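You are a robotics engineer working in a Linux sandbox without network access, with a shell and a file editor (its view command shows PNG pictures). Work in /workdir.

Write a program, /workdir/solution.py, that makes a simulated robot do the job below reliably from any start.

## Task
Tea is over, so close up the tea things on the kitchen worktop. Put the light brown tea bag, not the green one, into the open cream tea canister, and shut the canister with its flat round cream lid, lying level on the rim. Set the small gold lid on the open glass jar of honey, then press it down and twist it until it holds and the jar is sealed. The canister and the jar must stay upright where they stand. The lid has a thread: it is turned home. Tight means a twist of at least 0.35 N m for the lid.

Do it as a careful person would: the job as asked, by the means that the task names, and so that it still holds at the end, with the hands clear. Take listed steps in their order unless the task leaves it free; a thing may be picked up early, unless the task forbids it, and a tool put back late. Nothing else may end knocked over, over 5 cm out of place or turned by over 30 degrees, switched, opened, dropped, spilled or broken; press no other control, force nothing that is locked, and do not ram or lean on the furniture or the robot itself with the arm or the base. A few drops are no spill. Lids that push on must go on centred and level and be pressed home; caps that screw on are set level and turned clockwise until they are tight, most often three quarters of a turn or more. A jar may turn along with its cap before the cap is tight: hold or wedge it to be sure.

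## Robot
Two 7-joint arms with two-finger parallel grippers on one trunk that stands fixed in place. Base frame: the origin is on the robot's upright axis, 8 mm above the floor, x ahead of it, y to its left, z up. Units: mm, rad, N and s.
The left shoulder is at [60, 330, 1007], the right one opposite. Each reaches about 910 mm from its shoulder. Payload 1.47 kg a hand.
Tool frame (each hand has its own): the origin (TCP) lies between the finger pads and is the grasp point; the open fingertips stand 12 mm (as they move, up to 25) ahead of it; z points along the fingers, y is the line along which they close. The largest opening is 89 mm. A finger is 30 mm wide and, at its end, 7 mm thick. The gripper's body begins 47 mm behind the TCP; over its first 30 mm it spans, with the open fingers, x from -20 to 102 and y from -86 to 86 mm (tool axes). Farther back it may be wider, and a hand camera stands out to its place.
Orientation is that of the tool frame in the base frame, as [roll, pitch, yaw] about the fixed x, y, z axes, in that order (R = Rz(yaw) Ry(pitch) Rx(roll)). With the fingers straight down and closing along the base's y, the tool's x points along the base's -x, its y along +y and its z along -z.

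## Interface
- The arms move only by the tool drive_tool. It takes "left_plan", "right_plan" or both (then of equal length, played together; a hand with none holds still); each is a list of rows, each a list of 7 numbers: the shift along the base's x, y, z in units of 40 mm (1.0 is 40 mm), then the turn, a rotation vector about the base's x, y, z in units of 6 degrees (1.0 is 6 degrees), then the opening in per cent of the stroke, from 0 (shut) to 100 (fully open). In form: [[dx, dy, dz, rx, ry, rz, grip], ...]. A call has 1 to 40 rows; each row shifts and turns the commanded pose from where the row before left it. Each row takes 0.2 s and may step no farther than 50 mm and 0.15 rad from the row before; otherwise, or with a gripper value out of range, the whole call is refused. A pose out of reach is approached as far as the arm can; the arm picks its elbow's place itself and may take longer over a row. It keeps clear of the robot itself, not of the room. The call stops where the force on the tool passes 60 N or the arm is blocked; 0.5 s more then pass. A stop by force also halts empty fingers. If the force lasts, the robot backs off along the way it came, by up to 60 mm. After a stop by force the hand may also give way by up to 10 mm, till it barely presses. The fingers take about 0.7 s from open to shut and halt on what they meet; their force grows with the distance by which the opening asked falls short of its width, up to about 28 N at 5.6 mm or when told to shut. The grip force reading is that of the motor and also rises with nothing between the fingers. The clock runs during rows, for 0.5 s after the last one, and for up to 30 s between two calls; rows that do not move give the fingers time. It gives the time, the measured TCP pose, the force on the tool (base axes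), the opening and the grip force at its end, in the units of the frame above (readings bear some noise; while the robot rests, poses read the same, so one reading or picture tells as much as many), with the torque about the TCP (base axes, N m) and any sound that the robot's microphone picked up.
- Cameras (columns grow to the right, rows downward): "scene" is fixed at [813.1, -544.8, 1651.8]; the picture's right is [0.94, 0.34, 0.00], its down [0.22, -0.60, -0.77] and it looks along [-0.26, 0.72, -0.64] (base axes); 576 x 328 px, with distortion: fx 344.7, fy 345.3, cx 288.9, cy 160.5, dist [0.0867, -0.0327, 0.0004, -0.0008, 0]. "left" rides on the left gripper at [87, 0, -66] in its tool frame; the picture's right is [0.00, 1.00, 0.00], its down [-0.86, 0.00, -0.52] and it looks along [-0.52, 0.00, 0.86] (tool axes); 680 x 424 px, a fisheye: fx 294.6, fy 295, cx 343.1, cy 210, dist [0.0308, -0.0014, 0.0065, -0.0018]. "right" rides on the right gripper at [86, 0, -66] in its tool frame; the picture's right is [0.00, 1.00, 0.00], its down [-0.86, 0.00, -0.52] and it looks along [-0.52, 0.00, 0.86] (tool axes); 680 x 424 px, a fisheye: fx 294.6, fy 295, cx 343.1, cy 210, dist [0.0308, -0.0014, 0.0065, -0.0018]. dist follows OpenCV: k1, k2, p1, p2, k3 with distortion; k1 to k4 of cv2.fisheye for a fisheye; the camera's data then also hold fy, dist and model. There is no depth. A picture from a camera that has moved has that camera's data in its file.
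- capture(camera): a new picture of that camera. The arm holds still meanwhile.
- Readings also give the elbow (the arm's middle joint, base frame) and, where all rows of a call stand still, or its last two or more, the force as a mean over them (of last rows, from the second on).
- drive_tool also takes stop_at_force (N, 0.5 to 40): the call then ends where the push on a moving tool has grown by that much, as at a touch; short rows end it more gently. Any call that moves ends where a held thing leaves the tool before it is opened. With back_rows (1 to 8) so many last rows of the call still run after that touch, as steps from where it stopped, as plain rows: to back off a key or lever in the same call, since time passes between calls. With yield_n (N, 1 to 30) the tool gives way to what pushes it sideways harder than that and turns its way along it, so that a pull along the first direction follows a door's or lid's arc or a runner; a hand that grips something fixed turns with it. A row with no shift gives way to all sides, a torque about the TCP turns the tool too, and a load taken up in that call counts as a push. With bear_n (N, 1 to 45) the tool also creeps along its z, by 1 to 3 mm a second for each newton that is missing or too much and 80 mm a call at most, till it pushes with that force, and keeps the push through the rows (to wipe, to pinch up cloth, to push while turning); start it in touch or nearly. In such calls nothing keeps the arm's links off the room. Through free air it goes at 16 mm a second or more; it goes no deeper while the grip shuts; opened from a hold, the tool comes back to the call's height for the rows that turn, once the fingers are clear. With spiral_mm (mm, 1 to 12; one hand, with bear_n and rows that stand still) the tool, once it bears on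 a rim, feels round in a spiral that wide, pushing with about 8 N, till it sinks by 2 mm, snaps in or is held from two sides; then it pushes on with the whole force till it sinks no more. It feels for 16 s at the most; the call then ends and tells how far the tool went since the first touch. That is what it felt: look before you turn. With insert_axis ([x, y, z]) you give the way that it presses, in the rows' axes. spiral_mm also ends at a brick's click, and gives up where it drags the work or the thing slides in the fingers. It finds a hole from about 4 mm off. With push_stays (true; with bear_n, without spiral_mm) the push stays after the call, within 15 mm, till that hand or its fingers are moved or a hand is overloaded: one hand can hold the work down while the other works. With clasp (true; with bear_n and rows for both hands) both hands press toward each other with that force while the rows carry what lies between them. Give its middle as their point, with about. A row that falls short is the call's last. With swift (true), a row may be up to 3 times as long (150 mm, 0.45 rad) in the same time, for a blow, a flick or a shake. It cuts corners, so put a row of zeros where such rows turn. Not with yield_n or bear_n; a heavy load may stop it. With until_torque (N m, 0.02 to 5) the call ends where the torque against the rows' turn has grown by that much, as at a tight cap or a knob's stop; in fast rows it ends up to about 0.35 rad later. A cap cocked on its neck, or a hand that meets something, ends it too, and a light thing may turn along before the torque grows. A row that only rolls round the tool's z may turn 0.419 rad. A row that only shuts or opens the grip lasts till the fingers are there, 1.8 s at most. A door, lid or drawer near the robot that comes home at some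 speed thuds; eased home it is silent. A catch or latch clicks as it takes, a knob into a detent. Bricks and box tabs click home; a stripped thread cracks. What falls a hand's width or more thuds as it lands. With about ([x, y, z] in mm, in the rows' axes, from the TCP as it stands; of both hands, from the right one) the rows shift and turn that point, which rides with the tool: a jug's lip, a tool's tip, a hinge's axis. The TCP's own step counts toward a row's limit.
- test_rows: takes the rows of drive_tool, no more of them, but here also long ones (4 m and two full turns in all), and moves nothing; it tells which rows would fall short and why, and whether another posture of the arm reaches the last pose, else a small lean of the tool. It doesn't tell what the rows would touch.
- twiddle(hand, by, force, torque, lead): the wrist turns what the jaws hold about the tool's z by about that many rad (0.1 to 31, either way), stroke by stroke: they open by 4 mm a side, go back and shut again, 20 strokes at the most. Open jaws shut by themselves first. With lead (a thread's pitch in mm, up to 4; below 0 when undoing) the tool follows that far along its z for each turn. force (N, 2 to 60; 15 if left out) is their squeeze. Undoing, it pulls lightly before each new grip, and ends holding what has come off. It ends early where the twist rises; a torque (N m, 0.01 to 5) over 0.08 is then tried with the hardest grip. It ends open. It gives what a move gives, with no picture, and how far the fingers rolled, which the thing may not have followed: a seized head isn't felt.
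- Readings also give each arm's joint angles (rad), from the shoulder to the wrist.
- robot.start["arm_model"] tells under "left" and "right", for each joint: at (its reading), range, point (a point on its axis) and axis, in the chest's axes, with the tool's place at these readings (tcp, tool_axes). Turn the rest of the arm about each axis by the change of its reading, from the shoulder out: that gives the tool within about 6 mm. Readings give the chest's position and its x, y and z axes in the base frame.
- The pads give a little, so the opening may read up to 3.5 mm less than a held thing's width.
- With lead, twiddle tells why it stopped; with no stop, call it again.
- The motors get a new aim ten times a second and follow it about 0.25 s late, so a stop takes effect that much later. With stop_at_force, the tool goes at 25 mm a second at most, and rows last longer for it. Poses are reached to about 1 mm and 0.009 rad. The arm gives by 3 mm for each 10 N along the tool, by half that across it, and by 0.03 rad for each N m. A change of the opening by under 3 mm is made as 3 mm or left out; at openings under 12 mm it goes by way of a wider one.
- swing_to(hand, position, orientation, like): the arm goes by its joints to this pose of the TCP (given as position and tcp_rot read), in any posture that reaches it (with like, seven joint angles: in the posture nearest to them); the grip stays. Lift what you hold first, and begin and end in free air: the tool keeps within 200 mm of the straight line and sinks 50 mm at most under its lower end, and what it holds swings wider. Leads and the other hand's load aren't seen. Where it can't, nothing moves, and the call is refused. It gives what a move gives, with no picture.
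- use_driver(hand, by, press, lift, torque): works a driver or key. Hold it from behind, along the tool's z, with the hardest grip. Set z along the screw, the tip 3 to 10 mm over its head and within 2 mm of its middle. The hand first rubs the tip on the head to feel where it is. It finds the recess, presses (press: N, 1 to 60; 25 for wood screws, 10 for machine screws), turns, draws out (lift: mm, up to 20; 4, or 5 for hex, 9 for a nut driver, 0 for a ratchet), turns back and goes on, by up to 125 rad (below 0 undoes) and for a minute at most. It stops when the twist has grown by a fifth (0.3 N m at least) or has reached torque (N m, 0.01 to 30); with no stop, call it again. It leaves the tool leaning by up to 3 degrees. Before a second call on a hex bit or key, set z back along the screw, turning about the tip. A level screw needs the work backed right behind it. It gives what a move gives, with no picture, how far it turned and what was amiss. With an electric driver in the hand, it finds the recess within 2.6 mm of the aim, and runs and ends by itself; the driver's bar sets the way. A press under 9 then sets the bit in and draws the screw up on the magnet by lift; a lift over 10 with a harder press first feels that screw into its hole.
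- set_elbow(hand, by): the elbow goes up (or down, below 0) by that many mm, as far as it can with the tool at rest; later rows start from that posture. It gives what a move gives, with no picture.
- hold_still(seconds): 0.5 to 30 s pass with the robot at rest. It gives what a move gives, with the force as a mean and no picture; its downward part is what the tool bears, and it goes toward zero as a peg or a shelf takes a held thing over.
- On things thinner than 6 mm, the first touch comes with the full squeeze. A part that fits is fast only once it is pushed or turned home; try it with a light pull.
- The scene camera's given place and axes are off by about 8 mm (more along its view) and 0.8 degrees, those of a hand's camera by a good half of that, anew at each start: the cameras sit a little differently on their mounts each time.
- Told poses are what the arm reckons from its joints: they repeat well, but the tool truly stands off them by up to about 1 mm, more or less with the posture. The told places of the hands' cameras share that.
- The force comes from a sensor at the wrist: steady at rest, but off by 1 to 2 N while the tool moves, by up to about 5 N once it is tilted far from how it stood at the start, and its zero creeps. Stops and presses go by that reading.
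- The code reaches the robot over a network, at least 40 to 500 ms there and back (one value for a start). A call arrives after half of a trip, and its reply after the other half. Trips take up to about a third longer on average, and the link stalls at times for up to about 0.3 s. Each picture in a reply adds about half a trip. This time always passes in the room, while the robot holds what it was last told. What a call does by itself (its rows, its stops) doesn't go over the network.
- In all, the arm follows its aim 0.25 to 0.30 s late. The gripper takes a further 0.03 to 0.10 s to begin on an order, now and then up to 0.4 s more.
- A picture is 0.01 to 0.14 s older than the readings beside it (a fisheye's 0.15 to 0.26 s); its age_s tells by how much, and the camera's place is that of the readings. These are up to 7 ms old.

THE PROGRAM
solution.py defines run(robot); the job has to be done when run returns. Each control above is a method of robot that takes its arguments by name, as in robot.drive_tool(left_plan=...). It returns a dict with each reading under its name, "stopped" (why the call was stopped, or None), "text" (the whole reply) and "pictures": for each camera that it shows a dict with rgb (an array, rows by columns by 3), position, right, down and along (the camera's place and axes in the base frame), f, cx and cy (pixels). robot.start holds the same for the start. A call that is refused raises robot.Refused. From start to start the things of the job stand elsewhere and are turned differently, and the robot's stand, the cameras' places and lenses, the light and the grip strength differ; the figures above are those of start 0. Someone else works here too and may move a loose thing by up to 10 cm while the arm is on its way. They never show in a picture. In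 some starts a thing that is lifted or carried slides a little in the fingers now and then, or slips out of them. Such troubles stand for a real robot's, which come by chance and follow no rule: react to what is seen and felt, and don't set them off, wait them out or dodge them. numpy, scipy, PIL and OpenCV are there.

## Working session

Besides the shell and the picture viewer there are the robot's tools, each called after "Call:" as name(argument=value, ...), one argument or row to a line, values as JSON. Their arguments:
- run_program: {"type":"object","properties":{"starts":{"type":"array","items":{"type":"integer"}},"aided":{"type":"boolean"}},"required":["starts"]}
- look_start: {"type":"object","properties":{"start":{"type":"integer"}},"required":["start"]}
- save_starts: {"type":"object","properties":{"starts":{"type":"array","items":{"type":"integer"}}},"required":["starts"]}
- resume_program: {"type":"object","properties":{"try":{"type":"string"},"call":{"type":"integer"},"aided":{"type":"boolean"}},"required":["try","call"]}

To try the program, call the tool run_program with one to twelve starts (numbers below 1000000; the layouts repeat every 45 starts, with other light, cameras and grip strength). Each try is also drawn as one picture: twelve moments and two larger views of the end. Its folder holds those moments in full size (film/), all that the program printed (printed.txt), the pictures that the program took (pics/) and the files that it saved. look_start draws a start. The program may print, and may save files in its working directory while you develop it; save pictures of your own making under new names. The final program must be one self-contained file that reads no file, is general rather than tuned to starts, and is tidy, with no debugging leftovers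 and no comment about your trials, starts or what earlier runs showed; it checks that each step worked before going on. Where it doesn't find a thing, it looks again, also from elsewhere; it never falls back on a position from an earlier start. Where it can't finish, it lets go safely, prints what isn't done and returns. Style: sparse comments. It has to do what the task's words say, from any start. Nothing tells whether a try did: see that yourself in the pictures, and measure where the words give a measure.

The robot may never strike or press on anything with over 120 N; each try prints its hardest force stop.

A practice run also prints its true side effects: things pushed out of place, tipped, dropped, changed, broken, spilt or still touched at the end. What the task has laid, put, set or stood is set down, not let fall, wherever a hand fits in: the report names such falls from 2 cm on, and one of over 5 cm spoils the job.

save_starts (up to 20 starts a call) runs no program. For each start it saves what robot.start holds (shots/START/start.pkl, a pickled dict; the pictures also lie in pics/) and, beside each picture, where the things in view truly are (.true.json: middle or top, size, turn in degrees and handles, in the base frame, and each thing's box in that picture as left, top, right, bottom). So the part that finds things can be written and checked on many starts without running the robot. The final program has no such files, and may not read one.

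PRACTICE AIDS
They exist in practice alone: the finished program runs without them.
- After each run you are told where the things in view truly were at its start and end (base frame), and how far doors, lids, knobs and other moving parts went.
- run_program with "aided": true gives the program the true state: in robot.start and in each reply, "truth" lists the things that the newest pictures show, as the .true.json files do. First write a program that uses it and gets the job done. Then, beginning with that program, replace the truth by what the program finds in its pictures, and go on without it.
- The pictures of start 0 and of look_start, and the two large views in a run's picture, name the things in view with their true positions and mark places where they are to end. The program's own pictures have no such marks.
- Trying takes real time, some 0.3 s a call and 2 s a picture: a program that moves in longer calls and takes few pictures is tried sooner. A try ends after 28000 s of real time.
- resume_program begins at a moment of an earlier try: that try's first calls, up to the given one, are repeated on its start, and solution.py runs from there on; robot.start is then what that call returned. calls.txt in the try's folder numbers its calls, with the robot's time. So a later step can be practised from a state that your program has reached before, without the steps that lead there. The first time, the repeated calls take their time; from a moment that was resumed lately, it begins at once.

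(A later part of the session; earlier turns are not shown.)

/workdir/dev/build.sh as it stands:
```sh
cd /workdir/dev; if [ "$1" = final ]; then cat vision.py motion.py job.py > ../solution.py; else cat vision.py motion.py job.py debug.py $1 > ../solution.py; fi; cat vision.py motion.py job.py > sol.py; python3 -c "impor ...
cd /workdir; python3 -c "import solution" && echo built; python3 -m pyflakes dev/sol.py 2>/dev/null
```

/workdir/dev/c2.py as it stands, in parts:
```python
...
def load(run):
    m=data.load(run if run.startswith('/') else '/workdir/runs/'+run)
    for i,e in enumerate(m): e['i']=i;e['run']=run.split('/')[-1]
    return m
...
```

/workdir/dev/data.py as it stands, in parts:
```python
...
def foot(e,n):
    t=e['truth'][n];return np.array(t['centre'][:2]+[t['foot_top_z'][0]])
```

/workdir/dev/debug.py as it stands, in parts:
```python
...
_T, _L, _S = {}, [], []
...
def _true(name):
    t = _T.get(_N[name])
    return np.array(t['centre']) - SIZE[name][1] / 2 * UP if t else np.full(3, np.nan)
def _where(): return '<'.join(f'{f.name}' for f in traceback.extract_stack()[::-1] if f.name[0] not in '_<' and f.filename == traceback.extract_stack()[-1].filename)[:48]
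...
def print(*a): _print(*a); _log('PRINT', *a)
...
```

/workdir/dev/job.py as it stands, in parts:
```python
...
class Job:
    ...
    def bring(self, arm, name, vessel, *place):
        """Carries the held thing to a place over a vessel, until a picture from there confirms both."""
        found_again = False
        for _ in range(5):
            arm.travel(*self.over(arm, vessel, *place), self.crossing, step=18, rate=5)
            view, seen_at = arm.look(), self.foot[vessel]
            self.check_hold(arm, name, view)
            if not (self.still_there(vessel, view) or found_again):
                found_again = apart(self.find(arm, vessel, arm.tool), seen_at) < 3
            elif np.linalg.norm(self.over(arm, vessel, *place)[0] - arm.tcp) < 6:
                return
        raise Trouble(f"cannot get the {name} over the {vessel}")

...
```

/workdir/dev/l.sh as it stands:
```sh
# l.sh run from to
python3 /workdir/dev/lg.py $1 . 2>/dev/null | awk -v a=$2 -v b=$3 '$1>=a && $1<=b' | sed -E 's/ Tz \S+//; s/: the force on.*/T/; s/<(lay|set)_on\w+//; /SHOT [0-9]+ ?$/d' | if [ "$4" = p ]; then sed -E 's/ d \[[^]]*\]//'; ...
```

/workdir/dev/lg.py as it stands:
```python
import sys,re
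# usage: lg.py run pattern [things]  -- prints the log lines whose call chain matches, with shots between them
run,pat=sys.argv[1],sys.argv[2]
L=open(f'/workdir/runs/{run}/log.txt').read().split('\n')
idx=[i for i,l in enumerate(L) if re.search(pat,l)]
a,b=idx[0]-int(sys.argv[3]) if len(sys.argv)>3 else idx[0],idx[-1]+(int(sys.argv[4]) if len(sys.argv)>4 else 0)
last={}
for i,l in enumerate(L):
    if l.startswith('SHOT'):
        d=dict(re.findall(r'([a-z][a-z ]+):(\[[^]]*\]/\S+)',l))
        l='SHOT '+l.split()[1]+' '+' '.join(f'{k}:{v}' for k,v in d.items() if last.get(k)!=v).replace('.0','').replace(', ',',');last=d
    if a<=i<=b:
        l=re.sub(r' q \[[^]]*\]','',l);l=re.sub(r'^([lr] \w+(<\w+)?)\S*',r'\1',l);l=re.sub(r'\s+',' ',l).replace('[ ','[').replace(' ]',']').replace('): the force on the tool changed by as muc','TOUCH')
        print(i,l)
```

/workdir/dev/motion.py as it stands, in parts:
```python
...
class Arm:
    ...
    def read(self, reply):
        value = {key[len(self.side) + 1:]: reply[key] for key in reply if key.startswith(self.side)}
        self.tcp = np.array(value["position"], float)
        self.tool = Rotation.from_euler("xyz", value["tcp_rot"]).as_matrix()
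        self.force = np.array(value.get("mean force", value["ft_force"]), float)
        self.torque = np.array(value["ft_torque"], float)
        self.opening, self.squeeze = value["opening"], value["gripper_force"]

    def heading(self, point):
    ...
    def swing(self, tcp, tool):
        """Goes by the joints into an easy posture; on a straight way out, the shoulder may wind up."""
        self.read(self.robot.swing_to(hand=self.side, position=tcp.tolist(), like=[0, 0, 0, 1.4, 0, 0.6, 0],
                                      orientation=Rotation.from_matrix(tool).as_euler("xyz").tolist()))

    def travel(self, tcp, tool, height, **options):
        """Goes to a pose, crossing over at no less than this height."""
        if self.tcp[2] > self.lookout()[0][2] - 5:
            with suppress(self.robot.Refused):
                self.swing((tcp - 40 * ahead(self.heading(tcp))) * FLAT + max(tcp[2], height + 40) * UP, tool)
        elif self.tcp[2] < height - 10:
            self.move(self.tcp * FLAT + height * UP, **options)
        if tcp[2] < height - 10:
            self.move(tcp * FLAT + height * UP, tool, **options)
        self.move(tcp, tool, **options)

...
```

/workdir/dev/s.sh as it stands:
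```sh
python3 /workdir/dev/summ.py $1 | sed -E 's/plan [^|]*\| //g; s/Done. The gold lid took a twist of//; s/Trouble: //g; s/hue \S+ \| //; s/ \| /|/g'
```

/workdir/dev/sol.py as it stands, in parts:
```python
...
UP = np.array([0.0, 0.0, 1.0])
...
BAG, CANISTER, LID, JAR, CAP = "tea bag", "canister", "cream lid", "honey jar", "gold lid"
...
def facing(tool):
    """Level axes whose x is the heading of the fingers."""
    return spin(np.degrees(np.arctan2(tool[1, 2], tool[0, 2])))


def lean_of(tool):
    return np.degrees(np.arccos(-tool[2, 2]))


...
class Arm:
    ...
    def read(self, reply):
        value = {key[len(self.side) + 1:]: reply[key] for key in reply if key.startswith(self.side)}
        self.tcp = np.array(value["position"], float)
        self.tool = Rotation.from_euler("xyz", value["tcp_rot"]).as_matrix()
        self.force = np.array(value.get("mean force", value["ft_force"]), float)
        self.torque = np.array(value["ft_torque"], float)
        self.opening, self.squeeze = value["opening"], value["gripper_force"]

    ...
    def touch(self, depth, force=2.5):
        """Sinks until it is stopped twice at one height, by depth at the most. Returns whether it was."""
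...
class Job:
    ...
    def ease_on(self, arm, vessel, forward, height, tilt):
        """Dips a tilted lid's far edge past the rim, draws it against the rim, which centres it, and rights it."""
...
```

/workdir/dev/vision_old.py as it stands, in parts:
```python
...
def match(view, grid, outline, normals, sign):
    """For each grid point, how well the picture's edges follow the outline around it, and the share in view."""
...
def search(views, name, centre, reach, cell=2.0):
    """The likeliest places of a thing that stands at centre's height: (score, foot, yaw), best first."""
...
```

```bash
cd /workdir/dev && python3 - <<'E'
import glob,re,numpy as np
np.set_printoptions(precision=1,suppress=True)
for r in sorted(glob.glob('/workdir/runs/0[2-4]*_start*')):
    try:L=open(r+'/log.txt').read().split('\n')
    except: continue
    rows=[l for l in L if 'ease_on<lay' in l and ' q [' in l]
    if not rows: continue
    q=lambda l:np.array(l.split(' q [')[1].split(']')[0].split(),float)
    d=lambda l:np.array(l.split(' d [')[1].split(']')[0].split(),float)
    pin=[l for l in L if 'pinch_lid' in l and ' q [' in l]
    mx=max((np.abs(q(l)[[0,2,4,6]]).max(),l[:30]) for l in L if ' q [' in l)
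    print(r.split('/')[-1][:3],r.split('start')[1],rows[0][0],q(pin[-1])[4:] if pin else '',q(rows[0])[4:],q(rows[-1])[4:],d(rows[-1]),mx if mx[0]>2.85 else '')
E
```

```text
022 1 r [-1.1  0.4 -0.8] [-1.   0.5 -0.9] [-1.2  0.4 -0.7] [-3.2  0.6 -6.2] 
022 2 l [ 0.3  0.6 -0.2] [ 0.8 -0.1  0.8] [ 0.7 -0.4  0.8] [-1.5  0.1 -6.1] 
022 31 l [0.  0.2 1.5] [ 1.  -0.1  0.7] [ 0.8 -0.4  0.6] [-1.7  1.  -4.7] 
022 6 l [-0.   0.2  1.6] [0.  0.  1.6] [-0.  -0.2  1.6] [-2.3  0.9 -4.3] 
024 1 r [ 1.6  0.9 -2.5] [ 1.5  0.9 -2.4] [ 1.7  0.8 -2.6] [-3.4  0.1 -9.2] (np.float64(3.1), 'r reach_for<pinch_lid<lay_on_c')
024 2 l [0.2 0.2 1.4] [-0.6 -0.1  2.1] [-0.4 -0.4  2. ] [-3.7  0.1 -9.5] 
024 21 l [1.3 0.6 0.7] [1.1 0.6 0.8] [1.4 0.3 0.6] [ -3.1   1.4 -10.4] (np.float64(3.0), 'l tighten_gold_lid<guarded<acc')
024 31 l [0.  0.2 1.5] [ 0.5 -0.2  1.1] [ 0.3 -0.4  1.1] [-1.6 -0.2 -8. ] 
024 6 l [0.  0.2 1.5] [-0.3 -0.1  1.8] [-0.4 -0.2  1.9] [-1.3 -0.8 -3.5] 
024 7 l [-0.1  0.2  1.7] [ 0.2 -0.2  1.4] [ 0.1 -0.5  1.5] [-2.7  0.2 -7.8] 
038 114 l [-0.   0.1  1.6] [0.1 0.  1.5] [ 0.1 -0.2  1.5] [ -3.3  -0.7 -10. ] 
038 116 l [0.  0.2 1.5] [-0.1  0.2  1.6] [-0.1 -0.1  1.7] [ -3.4  -0.3 -10.4] 
038 121 l [-0.   0.2  1.6] [0.1 0.5 1.5] [0.1 0.2 1.5] [ -3.8   0.3 -10.3] 
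038 124 l [-0.2  0.2  1.7] [0.2 0.1 1.4] [ 0.3 -0.2  1.3] [ -2.9   1.2 -10.7] 
038 130 l [0.2 0.2 1.4] [-0.4  0.   1.9] [-0.5 -0.2  2. ] [-3.   1.4 -8.2] 
038 132 l [0.1 0.2 1.5] [-0.2 -0.   1.7] [-0.3 -0.2  1.8] [-1.6  0.7 -5.4] (np.float64(2.9), 'r move<travel<withdraw<arm_for')
038 134 l [0.1 0.2 1.5] [0.1 0.5 1.5] [0.1 0.2 1.5] [-3.2  0.3 -9.9] 
038 217 r [-0.   0.2 -1.5] [-0.3 -0.3 -1.3] [-0.  -0.6 -1.5] [ -2.9   1.5 -11.3] 
038 98 l [0.  0.2 1.5] [0.  0.2 1.6] [0.  0.  1.6] [-2.1 -0.6 -3.5] 
040 109 l [0.5 0.2 1.2] [ 0.3 -0.1  1.3] [ 0.  -0.4  1.5] [ -2.8   0.9 -10.3] 
040 118 l [0.6 0.2 1.1] [-0.8 -0.2  2.4] [-0.4 -0.5  2.1] [ -3.1   1.4 -10.7] 
040 121 l [-0.   0.1  1.6] [0.1 0.5 1.5] [0.1 0.2 1.5] [ -3.5   0.6 -10. ] 
040 124 l [0.  0.2 1.6] [ 0.1 -0.4  1.4] [ 0.1 -0.7  1.5] [ -2.5   0.7 -11.9] 
040 134 l [0.1 0.2 1.5] [0.2 0.  1.4] [ 0.3 -0.2  1.3] [ -4.1   0.  -11.8] (np.float64(2.9), 'l move<travel<withdraw<arm_for')
040 92 l [0.2 0.2 1.4] [-0.2  0.5  1.7] [-0.3  0.2  1.8] [-3.8 -0.4 -9.5] (np.float64(2.9), 'r move<travel<withdraw<arm_for')
040 96 l [0.7 0.3 1.1] [-1.2 -0.1  2.6] [-1.3 -0.3  2.9] [ -3.4 -25.1 -13.1] (np.float64(3.0), 'l touch<ease_on<lay_on_cream_l')
040 98 l [-0.   0.1  1.6] [0.  0.2 1.6] [ 0.  -0.1  1.6] [ -3.3   0.1 -10.1] 
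```

```bash
cd /workdir/dev && python3 - <<'E'
s=open('motion.py').read()
s=s.replace('''        self.opening, self.squeeze = value["opening"], value["gripper_force"]
''','''        self.opening, self.squeeze, self.joints = value["opening"], value["gripper_force"], value["joint angles"]
''')
s=s.replace('''    def travel(self''','''    def unwind(self):
        """Near the end of the wrist's roll, the tool would stray from a straight way."""
        if abs(self.joints[-1]) > 2:
            with suppress(self.robot.Refused):
                self.swing(self.tcp, self.tool)

    def travel(self''')
open('motion.py','w').write(s)
s=open('job.py').read()
s=s.replace('''self.crossing, step=18, rate=5)
''','''self.crossing, step=18, rate=5)
            arm.unwind()
''')
open('job.py','w').write(s)
E
sed -i 's/; python3 -m pyflakes.*//' build.sh; sh build.sh
```

```text
built
```

Call:
run_program(
  starts=[96,98,225,228,229,230,232,234,235,236,237,238],
  aided=true,
)

```text
start 96: the program ran to its end; ended at 508 s after 289 calls; force stops 0; side effects: none; picture: runs/045_start96/film.png
truly, at the start (base frame, mm): breakfast tea bag middle [644.0, 131.0, 928.0], turned 4.0 degrees; tea canister middle [772.0, 160.0, 992.0], turned 4.0 degrees; tea canister lid middle [663.0, 283.0, 937.0], turned 4.0 degrees; clover honey jar middle [660.0, -177.0, 981.0], turned -32.0 degrees
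truly, at the end (base frame, mm): tea canister middle [778.0, 159.0, 992.0], turned 4.0 degrees; tea canister lid middle [778.0, 159.0, 1064.0], turned -7.0 degrees; clover honey jar middle [658.0, -178.0, 981.0], turned -34.0 degrees; lid middle [658.0, -178.0, 1033.0], turned 106.0 degrees
truly, parts that move: kettle lid turns from 0 (shut) to 82 (open) degrees: -0 at the start, -0 to -0 on the way, -0 at the end; cutlery unit right drawer slides from 0 (shut) to 417 (open) mm: 0 at the start, 0 to 0 on the way, 0 at the end; cutlery unit left drawer slides from 0 (shut) to 417 (open) mm: 0 at the start, 0 to 0 on the way, 0 at the end
Done. The gold lid took a twist of 0.63 N m.

start 98: the program ran to its end; ended at 537 s after 291 calls; force stops 0; side effects: none; picture: runs/045_start98/film.png
truly, at the start (base frame, mm): breakfast tea bag middle [685.0, 237.0, 910.0], turned 5.0 degrees; tea canister middle [813.0, 268.0, 974.0], turned 5.0 degrees; tea canister lid middle [702.0, 389.0, 920.0], turned 5.0 degrees; clover honey jar middle [772.0, -65.0, 963.0], turned -85.0 degrees
truly, at the end (base frame, mm): tea canister middle [821.0, 266.0, 974.0], turned 5.0 degrees; tea canister lid middle [821.0, 265.0, 1047.0], turned -5.0 degrees; clover honey jar middle [769.0, -65.0, 963.0], turned -86.0 degrees
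truly, parts that move: kettle lid turns from 0 (shut) to 82 (open) degrees: -0 at the start, -0 to -0 on the way, -0 at the end; cutlery unit right drawer slides from 0 (shut) to 417 (open) mm: 0 at the start, 0 to 0 on the way, 0 at the end
Done. The gold lid took a twist of 0.57 N m.

start 225: the program ran to its end; ended at 481 s after 291 calls; force stops 0; side effects: none; picture: runs/045_start225/film.png
truly, at the start (base frame, mm): breakfast tea bag middle [681.0, 265.0, 910.0], turned 7.0 degrees; tea canister middle [808.0, 300.0, 974.0], turned 7.0 degrees; tea canister lid middle [693.0, 418.0, 920.0], turned 7.0 degrees; clover honey jar middle [734.0, -45.0, 963.0], turned -123.0 degrees
truly, at the end (base frame, mm): tea canister middle [812.0, 297.0, 974.0], turned 6.0 degrees; tea canister lid middle [812.0, 297.0, 1047.0], turned -3.0 degrees; clover honey jar middle [737.0, -47.0, 963.0], turned -135.0 degrees
truly, parts that move: kettle lid turns from 0 (shut) to 82 (open) degrees: -0 at the start, -0 to -0 on the way, -0 at the end; cutlery unit right drawer slides from 0 (shut) to 417 (open) mm: 0 at the start, 0 to 0 on the way, 0 at the end; cutlery unit left drawer slides from 0 (shut) to 417 (open) mm: 0 at the start, 0 to 0 on the way, 0 at the end
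Done. The gold lid took a twist of 0.55 N m.

start 228: the program crashed; ended at 538 s after 303 calls; force stops 0; side effects: none; picture: runs/045_start228/film.png
truly, at the start (base frame, mm): breakfast tea bag middle [701.0, 197.0, 917.0], turned -1.0 degrees; tea canister middle [831.0, 215.0, 981.0], turned -1.0 degrees; tea canister lid middle [733.0, 347.0, 927.0], turned -1.0 degrees; clover honey jar middle [649.0, -53.0, 970.0], turned 82.0 degrees
truly, at the end (base frame, mm): tea canister middle [839.0, 214.0, 981.0], turned -1.0 degrees; tea canister lid middle [839.0, 214.0, 1054.0], turned -11.0 degrees; clover honey jar middle [647.0, -52.0, 970.0], turned 80.0 degrees; lid middle [647.0, -52.0, 1023.0], turned 105.0 degrees; large glass board middle [755.0, -204.0, 911.0], turned -1.0 degrees
truly, parts that move: kettle lid turns from 0 (shut) to 82 (open) degrees: -0 at the start, -0 to -0 on the way, -0 at the end; cutlery unit right drawer slides from 0 (shut) to 417 (open) mm: 0 at the start, 0 to 0 on the way, 0 at the end; cutlery unit left drawer slides from 0 (shut) to 417 (open) mm: 0 at the start, 0 to 0 on the way, 0 at the end
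Done. The gold lid took a twist of 0.77 N m.
Traceback (most recent call last):
  File "solution.py", line 1145, in run
    a.move(a.shoulder + [400, 0, 250], attitude(0, 30)); a.move(a.shoulder + [280, 0, 250], attitude(0, -15))
                                                         ~~~~~~^^^^^^^^^^^^^^^^^^^^^^^^^^^^^^^^^^^^^^^^^^^^^^
  File "solution.py", line 406, in move
    raise Trouble(f"the {self.side} arm does not reach")
<run_path>.Trouble: the left arm does not reach

start 229: the program ran to its end; ended at 546 s after 318 calls; force stops 0; side effects: none; picture: runs/045_start229/film.png
truly, at the start (base frame, mm): breakfast tea bag middle [638.0, 115.0, 909.0], turned -2.0 degrees; tea canister middle [768.0, 131.0, 973.0], turned -2.0 degrees; tea canister lid middle [673.0, 264.0, 919.0], turned -2.0 degrees; clover honey jar middle [735.0, -198.0, 962.0], turned -52.0 degrees
truly, at the end (base frame, mm): tea canister middle [779.0, 129.0, 973.0], turned -1.0 degrees; tea canister lid middle [779.0, 129.0, 1046.0], turned -10.0 degrees; clover honey jar middle [733.0, -197.0, 962.0], turned -53.0 degrees
truly, parts that move: kettle lid turns from 0 (shut) to 82 (open) degrees: -0 at the start, -0 to -0 on the way, -0 at the end; cutlery unit right drawer slides from 0 (shut) to 417 (open) mm: 0 at the start, 0 to 0 on the way, 0 at the end; kettle switch turns from 0 (shut) to 14 (open) degrees: -0 at the start, -0 to -0 on the way, -0 at the end
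Done. The gold lid took a twist of 0.51 N m.

start 230: the program ran to its end; ended at 510 s after 291 calls; force stops 0; side effects: none; picture: runs/045_start230/film.png
truly, at the start (base frame, mm): breakfast tea bag middle [735.0, 125.0, 916.0], turned -5.0 degrees; tea canister middle [866.0, 132.0, 980.0], turned -5.0 degrees; tea canister lid middle [779.0, 271.0, 926.0], turned -5.0 degrees; clover honey jar middle [761.0, -197.0, 969.0], turned -45.0 degrees
truly, at the end (base frame, mm): tea canister middle [874.0, 131.0, 980.0], turned -5.0 degrees; tea canister lid middle [874.0, 131.0, 1053.0], turned -15.0 degrees; clover honey jar middle [758.0, -199.0, 969.0], turned -46.0 degrees
truly, parts that move: kettle lid turns from 0 (shut) to 82 (open) degrees: -0 at the start, -0 to -0 on the way, -0 at the end; cutlery unit right drawer slides from 0 (shut) to 417 (open) mm: 0 at the start, 0 to 0 on the way, 0 at the end; cutlery unit left drawer slides from 0 (shut) to 417 (open) mm: 0 at the start, 0 to 0 on the way, 0 at the end
Done. The gold lid took a twist of 0.56 N m.

start 232: the program ran to its end; ended at 504 s after 291 calls; force stops 0; side effects: none; picture: runs/045_start232/film.png
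truly, at the start (base frame, mm): breakfast tea bag middle [676.0, 275.0, 925.0], turned 4.0 degrees; tea canister middle [804.0, 304.0, 989.0], turned 4.0 degrees; tea canister lid middle [695.0, 427.0, 934.0], turned 4.0 degrees; clover honey jar middle [677.0, 48.0, 978.0], turned -59.0 degrees
truly, at the end (base frame, mm): tea canister middle [810.0, 304.0, 989.0], turned 3.0 degrees; tea canister lid middle [810.0, 304.0, 1061.0], turned -7.0 degrees; clover honey jar middle [677.0, 48.0, 978.0], turned -65.0 degrees
truly, parts that move: kettle lid turns from 0 (shut) to 82 (open) degrees: -0 at the start, -0 to -0 on the way, -0 at the end; cutlery unit right drawer slides from 0 (shut) to 417 (open) mm: 0 at the start, 0 to 0 on the way, 0 at the end; cutlery unit left drawer slides from 0 (shut) to 417 (open) mm: 0 at the start, 0 to 0 on the way, 0 at the end
Done. The gold lid took a twist of 0.50 N m.

start 234: the program ran to its end; ended at 544 s after 297 calls; force stops 0; side effects: none; picture: runs/045_start234/film.png
truly, at the start (base frame, mm): breakfast tea bag middle [664.0, 177.0, 912.0], turned 2.0 degrees; tea canister middle [793.0, 202.0, 976.0], turned 2.0 degrees; tea canister lid middle [688.0, 328.0, 921.0], turned 2.0 degrees; clover honey jar middle [732.0, -47.0, 965.0], turned -59.0 degrees
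truly, at the end (base frame, mm): tea canister middle [799.0, 202.0, 976.0], turned 2.0 degrees; tea canister lid middle [799.0, 202.0, 1048.0], turned -7.0 degrees; clover honey jar middle [730.0, -47.0, 965.0], turned -62.0 degrees
truly, parts that move: kettle lid turns from 0 (shut) to 82 (open) degrees: -0 at the start, -0 to -0 on the way, -0 at the end; cutlery unit right drawer slides from 0 (shut) to 417 (open) mm: 0 at the start, 0 to 0 on the way, 0 at the end
Done. The gold lid took a twist of 0.51 N m.

start 235: the program ran to its end; ended at 609 s after 335 calls; force stops 0; side effects: none; picture: runs/045_start235/film.png
truly, at the start (base frame, mm): breakfast tea bag middle [672.0, 112.0, 924.0], turned -5.0 degrees; tea canister middle [804.0, 120.0, 988.0], turned -5.0 degrees; tea canister lid middle [716.0, 259.0, 933.0], turned -5.0 degrees; clover honey jar middle [723.0, -118.0, 977.0], turned -72.0 degrees
truly, at the end (base frame, mm): tea canister middle [803.0, 120.0, 988.0], turned -8.0 degrees; tea canister lid middle [804.0, 120.0, 1060.0], turned -19.0 degrees; clover honey jar middle [718.0, -118.0, 977.0], turned -72.0 degrees
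truly, parts that move: kettle lid turns from 0 (shut) to 82 (open) degrees: -0 at the start, -0 to -0 on the way, -0 at the end; cutlery unit right drawer slides from 0 (shut) to 417 (open) mm: 0 at the start, 0 to 0 on the way, 0 at the end; cutlery unit left drawer slides from 0 (shut) to 417 (open) mm: 0 at the start, 0 to 0 on the way, 0 at the end
Trouble: the gold lid does not go over the jar's neck
Done. The gold lid took a twist of 0.54 N m.

start 236: the program ran to its end; ended at 461 s after 278 calls; force stops 0; side effects: none; picture: runs/045_start236/film.png
truly, at the start (base frame, mm): breakfast tea bag middle [686.0, 150.0, 924.0], turned 2.0 degrees; tea canister middle [816.0, 175.0, 988.0], turned 2.0 degrees; tea canister lid middle [710.0, 301.0, 933.0], turned 2.0 degrees; clover honey jar middle [677.0, -168.0, 977.0], turned -108.0 degrees
truly, at the end (base frame, mm): tea canister middle [819.0, 173.0, 988.0], turned 2.0 degrees; tea canister lid middle [819.0, 173.0, 1060.0], turned -7.0 degrees; clover honey jar middle [676.0, -168.0, 977.0], turned -114.0 degrees; lid middle [676.0, -168.0, 1029.0], turned 91.0 degrees
truly, parts that move: kettle lid turns from 0 (shut) to 82 (open) degrees: -0 at the start, -0 to -0 on the way, -0 at the end; cutlery unit right drawer slides from 0 (shut) to 417 (open) mm: 0 at the start, 0 to 0 on the way, 0 at the end; cutlery unit left drawer slides from 0 (shut) to 417 (open) mm: 0 at the start, 0 to 0 on the way, 0 at the end
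Done. The gold lid took a twist of 0.57 N m.

start 237: the program ran to its end; ended at 928 s after 434 calls; force stops 0; side effects: none; picture: runs/045_start237/film.png
truly, at the start (base frame, mm): breakfast tea bag middle [720.0, 161.0, 919.0], turned 0.0 degrees; tea canister middle [850.0, 181.0, 983.0], turned 0.0 degrees; tea canister lid middle [750.0, 311.0, 928.0], turned 0.0 degrees; clover honey jar middle [748.0, -90.0, 972.0], turned -78.0 degrees
truly, at the end (base frame, mm): tea canister middle [832.0, 184.0, 983.0], turned -2.0 degrees; tea canister lid middle [832.0, 184.0, 1055.0], turned -11.0 degrees; clover honey jar middle [738.0, -94.0, 972.0], turned -74.0 degrees
truly, parts that move: kettle lid turns from 0 (shut) to 82 (open) degrees: -0 at the start, -0 to -0 on the way, -0 at the end; cutlery unit right drawer slides from 0 (shut) to 417 (open) mm: 0 at the start, 0 to 0 on the way, 0 at the end; cutlery unit left drawer slides from 0 (shut) to 417 (open) mm: 0 at the start, 0 to 0 on the way, 0 at the end
Trouble: the gold lid does not go over the jar's neck
Trouble: the gold lid does not go over the jar's neck
Trouble: the gold lid does not go over the jar's neck
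Done. The gold lid took a twist of 0.51 N m.

start 238: the program ran to its end; ended at 609 s after 286 calls; force stops 0; side effects: none; picture: runs/045_start238/film.png
truly, at the start (base frame, mm): breakfast tea bag middle [684.0, 182.0, 913.0], turned -1.0 degrees; tea canister middle [815.0, 201.0, 977.0], turned -1.0 degrees; tea canister lid middle [716.0, 332.0, 922.0], turned -1.0 degrees; clover honey jar middle [713.0, -41.0, 966.0], turned -58.0 degrees
truly, at the end (base frame, mm): tea canister middle [820.0, 200.0, 977.0], turned 0.0 degrees; tea canister lid middle [820.0, 200.0, 1049.0], turned -11.0 degrees; clover honey jar middle [712.0, -42.0, 966.0], turned -58.0 degrees
truly, parts that move: kettle lid turns from 0 (shut) to 82 (open) degrees: -0 at the start, -0 to -0 on the way, -0 at the end; cutlery unit right drawer slides from 0 (shut) to 417 (open) mm: 0 at the start, 0 to 0 on the way, 0 at the end; cutlery unit left drawer slides from 0 (shut) to 417 (open) mm: 0 at the start, 0 to 0 on the way, 0 at the end
Done. The gold lid took a twist of 0.79 N m.
```

```bash
cd /workdir/dev; sh s.sh 045
```

```text
96: [69]S!lid|lid T rel(1,-1,77)t4 can(3,0)|[0.4 0.4 0.6]|cap T rel(0,0,55)t0 y50 jar(-1,0)0|s271:63|cap T rel(0,0,52)t0 y140 jar(-1,-2)-2|[1.6 1.7 1.7]|[329] 0.63 N m.|END lid(0,0,72)t0 can(6,-1)
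98: lid T rel(2,-1,77)t4 can(1,-1)|[0.4 0.1 0.2]|[157]S!lid|cap T rel(0,0,56)t0 y105 jar(-2,0)-1|s271:57|cap T rel(0,0,53)t0 y194 jar(-2,0)-1|[-0.3 -0.3 -0.2]|[331] 0.57 N m.|END lid(0,-1,73)t0 can(8,-2)
225: [72]S!lid|[86]S!lid|lid T rel(0,0,77)t3 can(2,-2)|[0.8 0.9 0.7]|cap T rel(2,1,59)t13 y116 jar(-1,0)-3|s272:55|cap T rel(0,0,53)t0 y205 jar(3,-2)-12|[1.2 1.1 1.1]|[330] 0.55 N m.|END lid(0,0,73)t0 can(4,-3)
228: [36]S!bag|[60]H tea bag  s0.54 t24.2/24 e(-0,-0,-1)|lid T rel(1,0,77)t4 can(4,0)|[0.1 0. 0. ]|cap T rel(0,0,56)t0 y295 jar(-2,1)-2|s220:-17|s259:77|cap T rel(0,0,53)t0 y25 jar(-2,1)-2|[1.3 1.2 1. ]|[342] 0.77 N m.|END lid(0,0,73)t0 can(8,-1)
229: [31]S!bag|lid T rel(-4,1,77)t8 can(7,-1)|[9.4 4.2 3.8]|lid T rel(-1,0,76)t4 can(9,-1)|[1.1 1. 1. ]|[213]H gold lid s0.97 t-0.2/3 e(0,0,-1)|cap T rel(0,0,56)t0 y62 jar(-1,0)0|s272:51|cap T rel(0,0,53)t0 y152 jar(-2,1)-1|[0.7 0.3 0.6]|[361] 0.51 N m.|END lid(0,0,73)t0 can(11,-2)
230: [31]S!bag|lid T rel(2,0,78)t4 can(2,-1)|[ 0. -0.2 -0.1]|cap T rel(0,0,56)t0 y41 jar(-2,-2)0|s265:56|cap T rel(0,0,53)t0 y131 jar(-2,-1)-1|[0.7 0.8 1. ]|[330] 0.56 N m.|END lid(0,0,73)t0 can(8,-1)
232: [86]S!canister|lid T rel(1,1,77)t3 can(2,0)|[0.2 0.5 0.5]|cap T rel(0,0,55)t0 y74 jar(0,-1)0|s271:50|cap T rel(0,0,52)t0 y164 jar(0,0)-6|[0.8 0.6 0.7]|[330] 0.50 N m.|END lid(0,0,72)t0 can(6,0)
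234: [35]S!bag|[41]N!bag|lid T rel(0,0,76)t4 can(2,1)|[-0.1 0.3 -0. ]|cap T rel(0,0,55)t0 y75 jar(-1,0)-1|s272:51|cap T rel(0,0,52)t0 y165 jar(-2,0)-3|[1.1 0.8 0.7]|[339] 0.51 N m.|END lid(0,0,72)t0 can(6,0)
235: [69]S!lid|[93]H cream li s0.87 t8.3/8 e(2,-0,-1)|[97]S!canister|[105]H cream li s0.83 t9.0/9 e(3,-2,-1)|lid T rel(1,0,77)t4 can(-4,2)|[0.4 0.4 0.5]|[195]the gold lid does not go over the jar's neck|[210]N!lid|cap F rel(-40,-192,-49)t0 y70 jar(-3,-1)0|cap T rel(0,0,55)t0 y89 jar(-5,-1)0|s267:54|cap T rel(0,0,52)t0 y180 jar(-4,0)0|[0.7 0.8 0.6]|[387] 0.54 N m.|END lid(1,0,72)t0 can(-1,0)
236: [82]H cream li s0.85 t26.2/26 e(0,-4,1)|lid T rel(1,0,76)t4 can(-1,0)|[0.4 0.3 0.3]|cap T rel(0,0,55)t0 y115 jar(-1,0)0|s275:57|cap T rel(0,0,52)t0 y205 jar(-1,0)-6|[1.8 1.5 1.7]|[315] 0.57 N m.|END lid(0,0,72)t0 can(3,-2)
237: [45]H tea bag  s0.54 t-10.0/10 e(1,1,0)|lid T rel(2,0,76)t4 can(-25,4)|[0.5 0.4 0.4]|[162]H gold lid s0.91 t0.1/0 e(-0,-0,-3)|[178]the gold lid does not go over the jar's neck|[193]N!lid|cap F rel(25,-167,-49)t0 y77 jar(-4,-1)2|[223]H gold lid s0.95 t-0.0/0 e(-2,-0,-2)|[238]the gold lid does not go over the jar's neck|[253]N!lid|cap F rel(29,-165,-49)t0 y75 jar(-8,-2)4|[296]the gold lid does not go over the jar's neck|[311]N!lid|cap F rel(31,-163,-49)t0 y74 jar(-10,-4)6|[341]H gold lid s0.7 t-0.0/0 e(-2,-2,-0)|cap T rel(0,0,55)t0 y84 jar(-8,-3)7|s257:51|cap T rel(0,0,52)t0 y182 jar(-9,-3)4|[0.7 0.6 0.5]|[501] 0.51 N m.|END lid(0,0,72)t0 can(-18,3)
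238: [73]S!lid|lid T rel(1,0,78)t3 can(1,-1)|[0.2 0.4 0.4]|cap T rel(0,0,55)t0 y73 jar(-1,0)-1|s276:79|cap T rel(0,0,52)t0 y148 jar(-1,0)0|[1.2 1.3 1.2]|[326] 0.79 N m.|END lid(0,0,72)t0 can(5,-1)
```

```bash
cd /workdir/dev && sh l.sh 045_start237 152 180; echo; sh l.sh 045_start235 178 197
```

```text
152 STILL gold lid True ['0.84', '0.99', '0.85'] err [0.4 0.3 -1.7]
153 r touch<pick d [0.1 -0.2 -6.6] F [0.2 0. 0.6] op 69.9 G 0.2 d)T
154 r touch<pick d [0.1 0. -0.1] F [0.3 -0.1 0.8] op 69.9 G 0.6 TOUCH
155 r pick d [-0.4 0. 2.4] F [0.2 -0.2 -0.1] op 69.9 G 0.1 
156 r jaws<pick d [-0.1 0.1 0.3] F [0.2 0.1 -0.2] op 57.5 G 27.6 
157 r move<pick d [-0.1 0.2 29.9] F [0.2 0.1 -0.5] op 57.5 G 27.7 
158 r move<travel d [0.2 -0.4 153.3] F [0.2 0. -0.5] op 57.5 G 27.6 
159 r move<travel d [-83. 148.2 0.3] F [0.3 -0.1 -0.5] op 57.5 G 27.4 
160 r move<travel d [0.2 -0.7 -44.5] F [0.3 0. -0.3] op 57.5 G 27.6 
161 SHOT 29 gold lid:[686,-111,1062]/9/0
162 HELD gold lid [-16.2 -0.2 22.5] from [-15.3 -0. 22.9] share 0.91 tilt 0.1 0 err [-0.5 -0.4 -2.6]
163 STILL honey jar True ['0.75', '0.75', '0.55'] err [0. 0.4 -1.6]
164 r move<ease_on d [69.2 24.6 -3.4] F [0.2 0.1 -0.5] op 57.5 G 27.6 
165 r move<ease_on d [0.9 -0.2 -10.4] F [0.1 0. -0.4] op 57.5 G 27.1 
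166 r move<ease_on d [0. 0. -1.4] F [0.1 0.1 -0.3] op 57.5 G 27.4 
167 r move<ease_on d [-1.2 0.1 0.9] F [0.3 0.1 -0.4] op 57.5 G 27.5 
168 r move<ease_on d [1.3 0. 0.1] F [0.2 0. -0.2] op 57.5 G 27.3 
169 r touch<ease_on d [-0.5 -0.1 -14.1] F [-0.1 -0.1 0.5] op 57.5 G 27.9 d)T
170 r touch<ease_on d [0.1 0. 0.1] F [0.2 0.1 2.4] op 57.5 G 27.4 
171 r touch<ease_on d [-0.1 0. 0.] F [-0.1 -0.3 4.] op 57.5 G 27.6 
172 r touch<ease_on d [-0.1 0. -0.1] F [-0.4 -0.2 5.8] op 57.5 G 27.4 
173 r ease_on d [-3.9 -1.4 0.] F [0.7 0.4 6.1] op 57.5 G 28.2 
174 r ease_on d [-1.5 -0.1 0.8] F [0.3 0. 0.1] op 57.5 G 27.9 TOUCH
175 r touch d [-0.1 -0.1 -0.1] F [-0.1 0. 0.5] op 57.5 G 27.6 TOUCH
176 r touch d [0. 0.1 0.] F [-0.3 -0.2 0.2] op 57.5 G 27.7 TOUCH
177 r set_on_gold_lid<guarded d [-0.9 -0.3 -0.2] F [0.1 0. 7.4] op 57.5 G 27.2 
178 PRINT Trouble: the gold lid does not go over the jar's neck
179 r move<travel d [-0.4 0.1 63.6] F [0. 0.1 -0.3] op 57.5 G 27.7 
180 r move<travel d [0. -0.5 8.6] F [0.1 0. -0.3] op 57.5 G 28.0 

178 r move<pick d [-0.2 -0.1 30.4] F [-0.2 0. -0.4] op 57.2 G 27.2 
179 r move<travel d [-0.5 0.1 153.] F [-0.3 -0.1 -0.6] op 57.2 G 27.4 
180 r move<travel d [-22.8 175.1 1.6] F [-0.2 -0.4 -0.5] op 57.2 G 27.8 
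181 r move<travel d [0.3 0. -47.4] F [-0.4 0. -0.5] op 57.2 G 27.0 
182 SHOT 35 gold lid:[660,-137,1065]/13/0
183 HELD gold lid [-16.7 0. 21.9] from [-15.2 -0. 21.7] share 0.82 tilt 0.1 0 err [0.1 0.3 -0.]
184 STILL honey jar True ['0.75', '0.89', '0.48'] err [-0.5 1.6 0.9]
185 r move<ease_on d [69.9 23.2 -2.4] F [-0.2 -0.1 -0.5] op 57.2 G 27.7 
186 r move<ease_on d [0. -1.2 -9.7] F [-0.5 -0.1 -0.5] op 57.2 G 27.4 
187 r move<ease_on d [0.2 1. -1.6] F [-0.3 -0.1 -0.5] op 57.2 G 27.4 
188 r move<ease_on d [-0.2 -0.9 1.1] F [-0.2 -0.1 -0.5] op 57.2 G 27.3 
189 r touch<ease_on d [-0.1 0. -15.] F [-0.1 -0.1 1.] op 57.2 G 27.0 
190 r ease_on d [-4.9 -1.7 0.] F [0.3 0.1 2.3] op 57.2 G 27.5 
191 r ease_on d [-0.5 -0.5 0.9] F [-0.5 -0.6 2.4] op 57.2 G 27.8 TOUCH
192 r touch d [-0.1 0.1 0.2] F [-0.5 -0.3 1.] op 57.2 G 27.5 TOUCH
193 r touch d [0.4 0.8 -0.2] F [-0.1 -0.2 0.1] op 57.2 G 27.3 TOUCH
194 r set_on_gold_lid<guarded d [-0.2 -1.3 -0.1] F [0. 0. 7.2] op 57.2 G 27.5 
195 PRINT Trouble: the gold lid does not go over the jar's neck
196 r move<travel d [0. -0.6 64.4] F [0.3 0. -0.8] op 57.2 G 28.0 
197 r move<travel d [-0.3 0.2 9.7] F [0.2 0. -0.8] op 57.2 G 28.2 
```

```bash
cd /workdir/dev && cat > t_cap.py <<'E'
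import glob,re,sys,numpy as np
v=lambda l,k:np.array(l.split(f' {k} [')[1].split(']')[0].split(),float)
for r in sorted(sum([glob.glob(f'/workdir/runs/{a}_start*') for a in sys.argv[1:]],[])):
    L=open(r+'/log.txt').read().split('\n');out=[];on=False
    for l in L:
        if l.startswith('HELD gold'): e=l.split('err')[1];out=[re.sub(r'\s+',' ',e)]
        if l.startswith('STILL honey') : out.append(re.sub(r'\s+',' ',l.split('err')[1]))
        m=re.match(r'[lr] (touch<ease_on<set|ease_on<set|touch<set_on|set_on_gold)',l)
        if m: out.append({'touch<ease_on<set':'t','ease_on<set':'e','touch<set_on':'T','set_on_gold':'S'}[m[1]]+'%.0f/%.0f%s'%(v(l,'d')[2],v(l,'F')[2],'!' if l.split(']')[-1].strip() else ''))
        if out and (l.startswith('CALL release [a') or 'neck' in l): print(r.split('start')[1],*out,'X' if 'neck' in l else re.sub(r'[a-zA-Z() \[\]]','',l));out=[]
E
python3 t_cap.py 040 045
```

```text
109  [0.4 0.1 1.2]  [ 0.5 0.6 -0.3] t-12/0! t-0/0! e-0/-0 e-4/-2 T0/0! T0/0! -1.8,-0.1,-7.1
118  [ 0.1 -1.5 -0.5]  [ 0.4 -0.2 1. ] t-15/3 e-1/0 e-5/0 T0/1! T0/1! -1.6,0.4,-9.8
121  [ 0.4 -1. 1. ]  [ 0.4 -0.4 0.2] t-12/1! t-0/1! e-1/-0 e-5/0 T-2/1! T-0/1! -1.4,0.,-7.6
124  [ 0.5 -0.4 0.2]  [ 0.6 -0.1 1.5] t-13/1! t0/1! e-0/-0 e-4/-0 T-2/1! T0/1! -1.3,-0.6,-8.7
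134  [ 1.1 -1.4 -3. ]  [1.1 1.1 0. ] t-15/1! t0/2 e0/2 e-0/2! T0/2! T-0/1! S-7/7! -2.4,2.,-10.3
92  [ 0.2 -0.2 0.7]  [ 0.5 -0.5 0.6] t-12/1! t0/1! e-0/-0 e-4/-0 T-2/1! T0/1! -1.1,0.8,-7.5
96  [-0.4 -0.3 -0.2]  [-0.4 -0.3 -1. ] t-14/0! t0/3 t0/5 t-0/7 e0/7 e1/-1! T-0/0! T-1/0! S-5/7 -0.7,-2.3,-7.8
98  [ 1.4 -1.6 -1.1]  [ 1.7 -0. -0.5] t-12/2! t0/1! e-0/1 e1/2! T0/2! T0/2! S0/9 X
98  [ 0.8 -0.7 -0.4]  [ 1.3 -0. -0.3] t-12/2! t0/2! e-0/1 e-3/1 T-3/2! T0/2! -2.2,-0.1,-8.5
225  [-0.8 -0.7 -1.9]  [ 0.2 -0. -0.8] t-14/1! t-0/3 e-0/4 e-0/3! T-2/2! T0/3! 2.7,-0.2,-6.
228  [ 0. 0.5 -0.4]  [-0.6 1. -0.4] t-11/1! t-0/1! e0/1 e-4/0 T-4/2! T-0/2! -1.6,0.7,-7.9
229  [ 0.4 0.1 -1.2]  [ 0.6 0.3 -0. ] t-12/1! t-0/1! e-0/0 e-3/1 T-2/2! T0/2! -1.7,0.4,-7.9
230  [ 0.2 1.6 -0.4]  [-0.6 0.9 -0.8] t-12/1! t0/1! e0/0 e-4/0 T-2/1! T0/1! -2.1,-0.8,-7.7
232  [-0.1 0.7 0.8]  [ 0.7 0.6 -0.5] t-12/1! t0/1! e-0/0 e-4/0 T-2/1! T0/1! -1.6,-0.,-7.2
234  [1.4 0.4 0.6]  [ 1.2 0.3 -0.8] t-11/1! t-0/1! e-0/-0 e-4/-1 T-2/0! T0/0! -1.4,0.8,-7.1
235  [ 0.1 0.3 -0. ]  [-0.5 1.6 0.9] t-15/1 e0/2 e1/2! T0/1! T-0/0! S-0/7 X
235  [0.5 0.1 0.2]  [-0.3 1.3 0.1] t-12/0! t-0/0! e1/-1 e-4/-1 T-2/-0! T0/1! -1.4,-0.3,-7.9
236  [-0.1 0.2 0.9]  [-0.6 0.7 -1.5] t-12/1! t-0/1! e0/-0 e-4/-0 T-1/0! T0/0! -1.1,0.1,-7.1
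237  [-0.5 -0.4 -2.6]  [ 0. 0.4 -1.6] t-14/0! t0/2 t0/4 t-0/6 e0/6 e1/0! T-0/0! T0/0! S-0/7 X
237  [-1.5 -0.3 -2.3]  [ 0.5 0.4 -1.3] t-14/0! t-0/2 t0/4 t-0/6 e-0/7 e1/2! T0/0! T-0/1! S-0/8 X
237  [-1.1 -0.6 -2.1]  [ 0.6 -0.5 -0.9] t-15/2 e-0/3 e1/2! T0/1! T0/1! S0/8 X
237  [-2.3 -1.7 -0.2]  [ 0. -0.2 -1.5] t-11/-0! t0/0! e0/-0 e-0/2! T-0/1! T0/1! S-5/7! 1.2,-0.2,-6.4
238  [0.4 1.2 1.2]  [ 0.5 0.9 -0.5] t-11/1! t0/1! e0/-0 e-6/-2 T0/1! T-0/1! -1.1,0.7,-6.7
96  [-0.3 -0.4 -0.9]  [-1.3 -0.8 -1.7] t-12/0! t-1/0! t0/0! e0/-0 e-5/-2 T0/0! T0/-0! -0.8,-0.6,-7.3
98  [ 1.1 -1.5 -0. ]  [ 1.7 0.3 -0.6] t-12/2! t-0/2! e-0/1 e-3/1 T-3/2! T0/2! -1.6,0.1,-7.6
```

```bash
cd /workdir/dev && cat callno.py; cat > gen4.py <<'E'
import sys,pickle,re,numpy as np
from sol import *
cases=[]
for run,shot in (('045_start235',35),('045_start237',29),('040_start98',None),('045_start225',None)):
    L=open(f'../runs/{run}/log.txt').read().split('\n');M=pickle.load(open(f'../runs/{run}/meta.pkl','rb'))
    i=next(i for i,l in enumerate(L) if 'move<ease_on<set' in l)
    h=[l for l in L[:i] if l.startswith('HELD gold')][-1];s=[l for l in L[:i] if l.startswith('SHOT')][-1];e=[l for l in L[:i] if l.startswith('STILL honey')][-1]
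    m=M[int(s.split()[1])]
    jar=np.array(m['truth']['clover honey jar']['centre'])-[0,0,56.5]+np.array(e.split('err [')[1].strip(' ]').split(),float)
    cases.append((np.round(m['p'],1).tolist(),m['side'],jar.round(1).tolist(),np.array(h.split('[')[1].split(']')[0].split(),float).tolist(),m['mount'].round(3).tolist()))
    print(run,i)
open('cases4.py','w').write('\n_CASES=%r\n'%cases)
E
python3 gen4.py; for r in 045_start235 045_start237 040_start98 045_start225; do python3 callno.py $r 'move<ease_on<set' | head -1; done
cat > x4b.py <<'E'

def _run(robot):
    job = Job(robot)
    p, side, jar, held, mount = min(_CASES, key=lambda c: np.linalg.norm(job.arms[c[1] == 'right'].tcp - c[0]))
    arm = job.arms[side == 'right']; arm.mount = np.array(mount); arm.grip = 0
    job.foot[JAR] = np.array(jar); job.level = jar[2]; job.held = np.array(held), arm.tool.T @ facing(arm.tool); lean0 = lean_of(arm.tool)
    d = Arm.drive
    def dd(self, *a, **k):
        r = d(self, *a, **k)
        if 'move' not in _where()[:12]:
            arm.shot(); ax = facing(arm.tool)
            print(_where()[3:12], 'bel', (arm.tcp + arm.tool @ job.held[0] - job.foot[JAR] - 113 * UP) @ ax, 'tilt %.1f' % (lean0 - lean_of(arm.tool)), 'true', (_true(CAP) - _true(JAR) - 113 * UP) @ ax, _T['lid']['tilt'], 'F', arm.force @ ax, '!' * bool(r))
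        return r
    Arm.drive = dd
    job.ease_on(arm, JAR, 3.5, -5, 0)
    arm.touch(12, 5)
E
cat cases4.py x4b.py > x4.py; sh build.sh x4.py
```

```text
import sys,re
L=open(f'/workdir/runs/{sys.argv[1]}/log.txt').read().split('\n');C=open(f'/workdir/runs/{sys.argv[1]}/calls.txt').read().split('\n')
n=2
for i,l in enumerate(L):
    if re.match(r'[lr] |SHOT',l): n+=1
    if re.search(sys.argv[2],l): print(i,'call',C[n-1],'|',l[:70])
045_start235 185
045_start237 164
040_start98 234
045_start225 178
185 call 151 251.4 s drive_tool | r move<ease_on<set_on_gold_lid<guarded<accomplish< p [ 733.2 -112.3 10
164 call 135 263.6 s drive_tool | r move<ease_on<set_on_gold_lid<guarded<accomplish< p [ 755.6  -86.9 10
234 call 186 325.5 s drive_tool | r move<ease_on<set_on_gold_lid<guarded<accomplish< p [ 781.8  -62.1 10
178 call 147 229.4 s drive_tool | r move<ease_on<set_on_gold_lid<guarded<accomplish< p [ 743.4  -41.1 10
built
```

```bash
cd /workdir/runs; sed -n 148,162p 045_start235/calls.txt | tr '\n' ';'; echo; sed -n 132,146p 045_start237/calls.txt| tr '\n' ';'; echo; sed -n 184,200p 040_start98/calls.txt| tr '\n' ';'; echo; sed -n 145,158p 045_start225/calls.txt| tr '\n' ';'
cd ../dev; cat > callno.py <<'E'
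import sys,re
L=open(f'/workdir/runs/{sys.argv[1]}/log.txt').read().split('\n');C=[c for c in open(f'/workdir/runs/{sys.argv[1]}/calls.txt').read().split('\n') if 'swing' not in c]
n=0
for i,l in enumerate(L):
    if re.match(r'[lr] |SHOT',l): n+=1
    if re.search(sys.argv[2],l): print(i,'call',C[n-1],'|',l[:70])
E
echo; for r in 045_start235 045_start237 040_start98 045_start225; do python3 callno.py $r 'move<ease_on<set' | head -1; done
```

```text
148 244.3 s drive_tool;149 247.0 s drive_tool;150 249.9 s drive_tool;151 251.4 s drive_tool;152 251.6 s capture;153 253.7 s drive_tool;154 255.0 s drive_tool;155 256.2 s drive_tool;156 257.3 s drive_tool;157 262.6 s drive_tool;158 264.5 s drive_tool;159 266.3 s drive_tool;160 268.5 s drive_tool;161 271.0 s drive_tool;162 288.3 s drive_tool;
132 255.8 s drive_tool;133 258.8 s drive_tool;134 261.9 s drive_tool;135 263.6 s drive_tool;136 264.0 s capture;137 266.5 s drive_tool;138 268.0 s drive_tool;139 269.3 s drive_tool;140 270.7 s drive_tool;141 272.0 s drive_tool;142 277.8 s drive_tool;143 279.3 s drive_tool;144 280.8 s drive_tool;145 282.4 s drive_tool;146 284.5 s drive_tool;
184 323.4 s drive_tool;185 323.7 s capture;186 325.5 s drive_tool;187 326.7 s drive_tool;188 328.4 s drive_tool;189 328.6 s capture;190 330.9 s drive_tool;191 332.3 s drive_tool;192 337.7 s drive_tool;193 339.6 s drive_tool;194 341.6 s drive_tool;195 343.5 s drive_tool;196 346.0 s drive_tool;197 348.8 s drive_tool;198 366.3 s drive_tool;199 368.5 s drive_tool;200 369.7 s drive_tool;
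145 225.6 s drive_tool;146 228.0 s drive_tool;147 229.4 s drive_tool;148 229.5 s capture;149 231.5 s drive_tool;150 232.7 s drive_tool;151 238.1 s drive_tool;152 239.5 s drive_tool;153 241.3 s drive_tool;154 243.3 s drive_tool;155 246.1 s drive_tool;156 248.6 s drive_tool;157 250.0 s drive_tool;158 251.7 s drive_tool;
185 call 153 253.7 s drive_tool | r move<ease_on<set_on_gold_lid<guarded<accomplish< p [ 733.2 -112.3 10
164 call 137 266.5 s drive_tool | r move<ease_on<set_on_gold_lid<guarded<accomplish< p [ 755.6  -86.9 10
234 call 190 330.9 s drive_tool | r move<ease_on<set_on_gold_lid<guarded<accomplish< p [ 781.8  -62.1 10
178 call 149 231.5 s drive_tool | r move<ease_on<set_on_gold_lid<guarded<accomplish< p [ 743.4  -41.1 10
```

Call:
resume_program(
  try="045_start235",
  call=152,
  aided=true,
)

```text
start 235: the program ran to its end; ended at 283 s after 20 calls; force stops 0; side effects: s clover honey jar/cap is still touched; picture: runs/046_start235/film.png
truly, at the start (base frame, mm): breakfast tea bag middle [672.0, 112.0, 924.0], turned -5.0 degrees; tea canister middle [804.0, 120.0, 988.0], turned -5.0 degrees; tea canister lid middle [716.0, 259.0, 933.0], turned -5.0 degrees; clover honey jar middle [723.0, -118.0, 977.0], turned -72.0 degrees
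truly, at the end (base frame, mm): breakfast tea bag middle [802.0, 121.0, 928.0], turned -18.0 degrees; tea canister middle [803.0, 120.0, 988.0], turned -8.0 degrees; tea canister lid middle [804.0, 120.0, 1060.0], turned -19.0 degrees; clover honey jar middle [705.0, -131.0, 977.0], turned -79.0 degrees; lid middle [326.0, -331.0, 1254.0], turned -2.0 degrees
truly, parts that move: kettle lid turns from 0 (shut) to 82 (open) degrees: -0 at the start, -0 to -0 on the way, -0 at the end; cutlery unit right drawer slides from 0 (shut) to 417 (open) mm: 0 at the start, 0 to 0 on the way, 0 at the end; cutlery unit left drawer slides from 0 (shut) to 417 (open) mm: 0 at the start, 0 to 0 on the way, 0 at the end
touch<eas bel [ 3.5 -0.3 -2.3] tilt 9.0 true [ 5.7  1.2 -1. ] 9 F [ 0.1 -0.3  2.3] 
touch<eas bel [ 2.9 -0.7 -3.5] tilt 9.2 true [ 6. -1. -3.] 9 F [-0.3 -0.1  0.5] !
touch<eas bel [ 3.7 -0.3 -3.5] tilt 9.1 true [ 5.4  0.3 -2. ] 9 F [ 0.2 -0.8  1.6] 
ease_on<r bel [-1.9 -0.2 -4.1] tilt 9.2 true [ 3.2 -0.  -3. ] 9 F [0.5 0.  2.1] 
ease_on<r bel [-1.8 -0.5 -3.9] tilt 5.9 true [ 3.2  0.  -3. ] 6 F [-0.9  0.3  2.8] !
touch<run bel [-1.3 -0.3 -3.7] tilt 5.4 true [ 1.9 -0.6 -3. ] 6 F [-0.4  0.   0.9] !
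touch<run bel [-0.9 -0.5 -4. ] tilt 5.3 true [ 2.2  0.3 -3. ] 6 F [-0.1  0.   0.3] !
```

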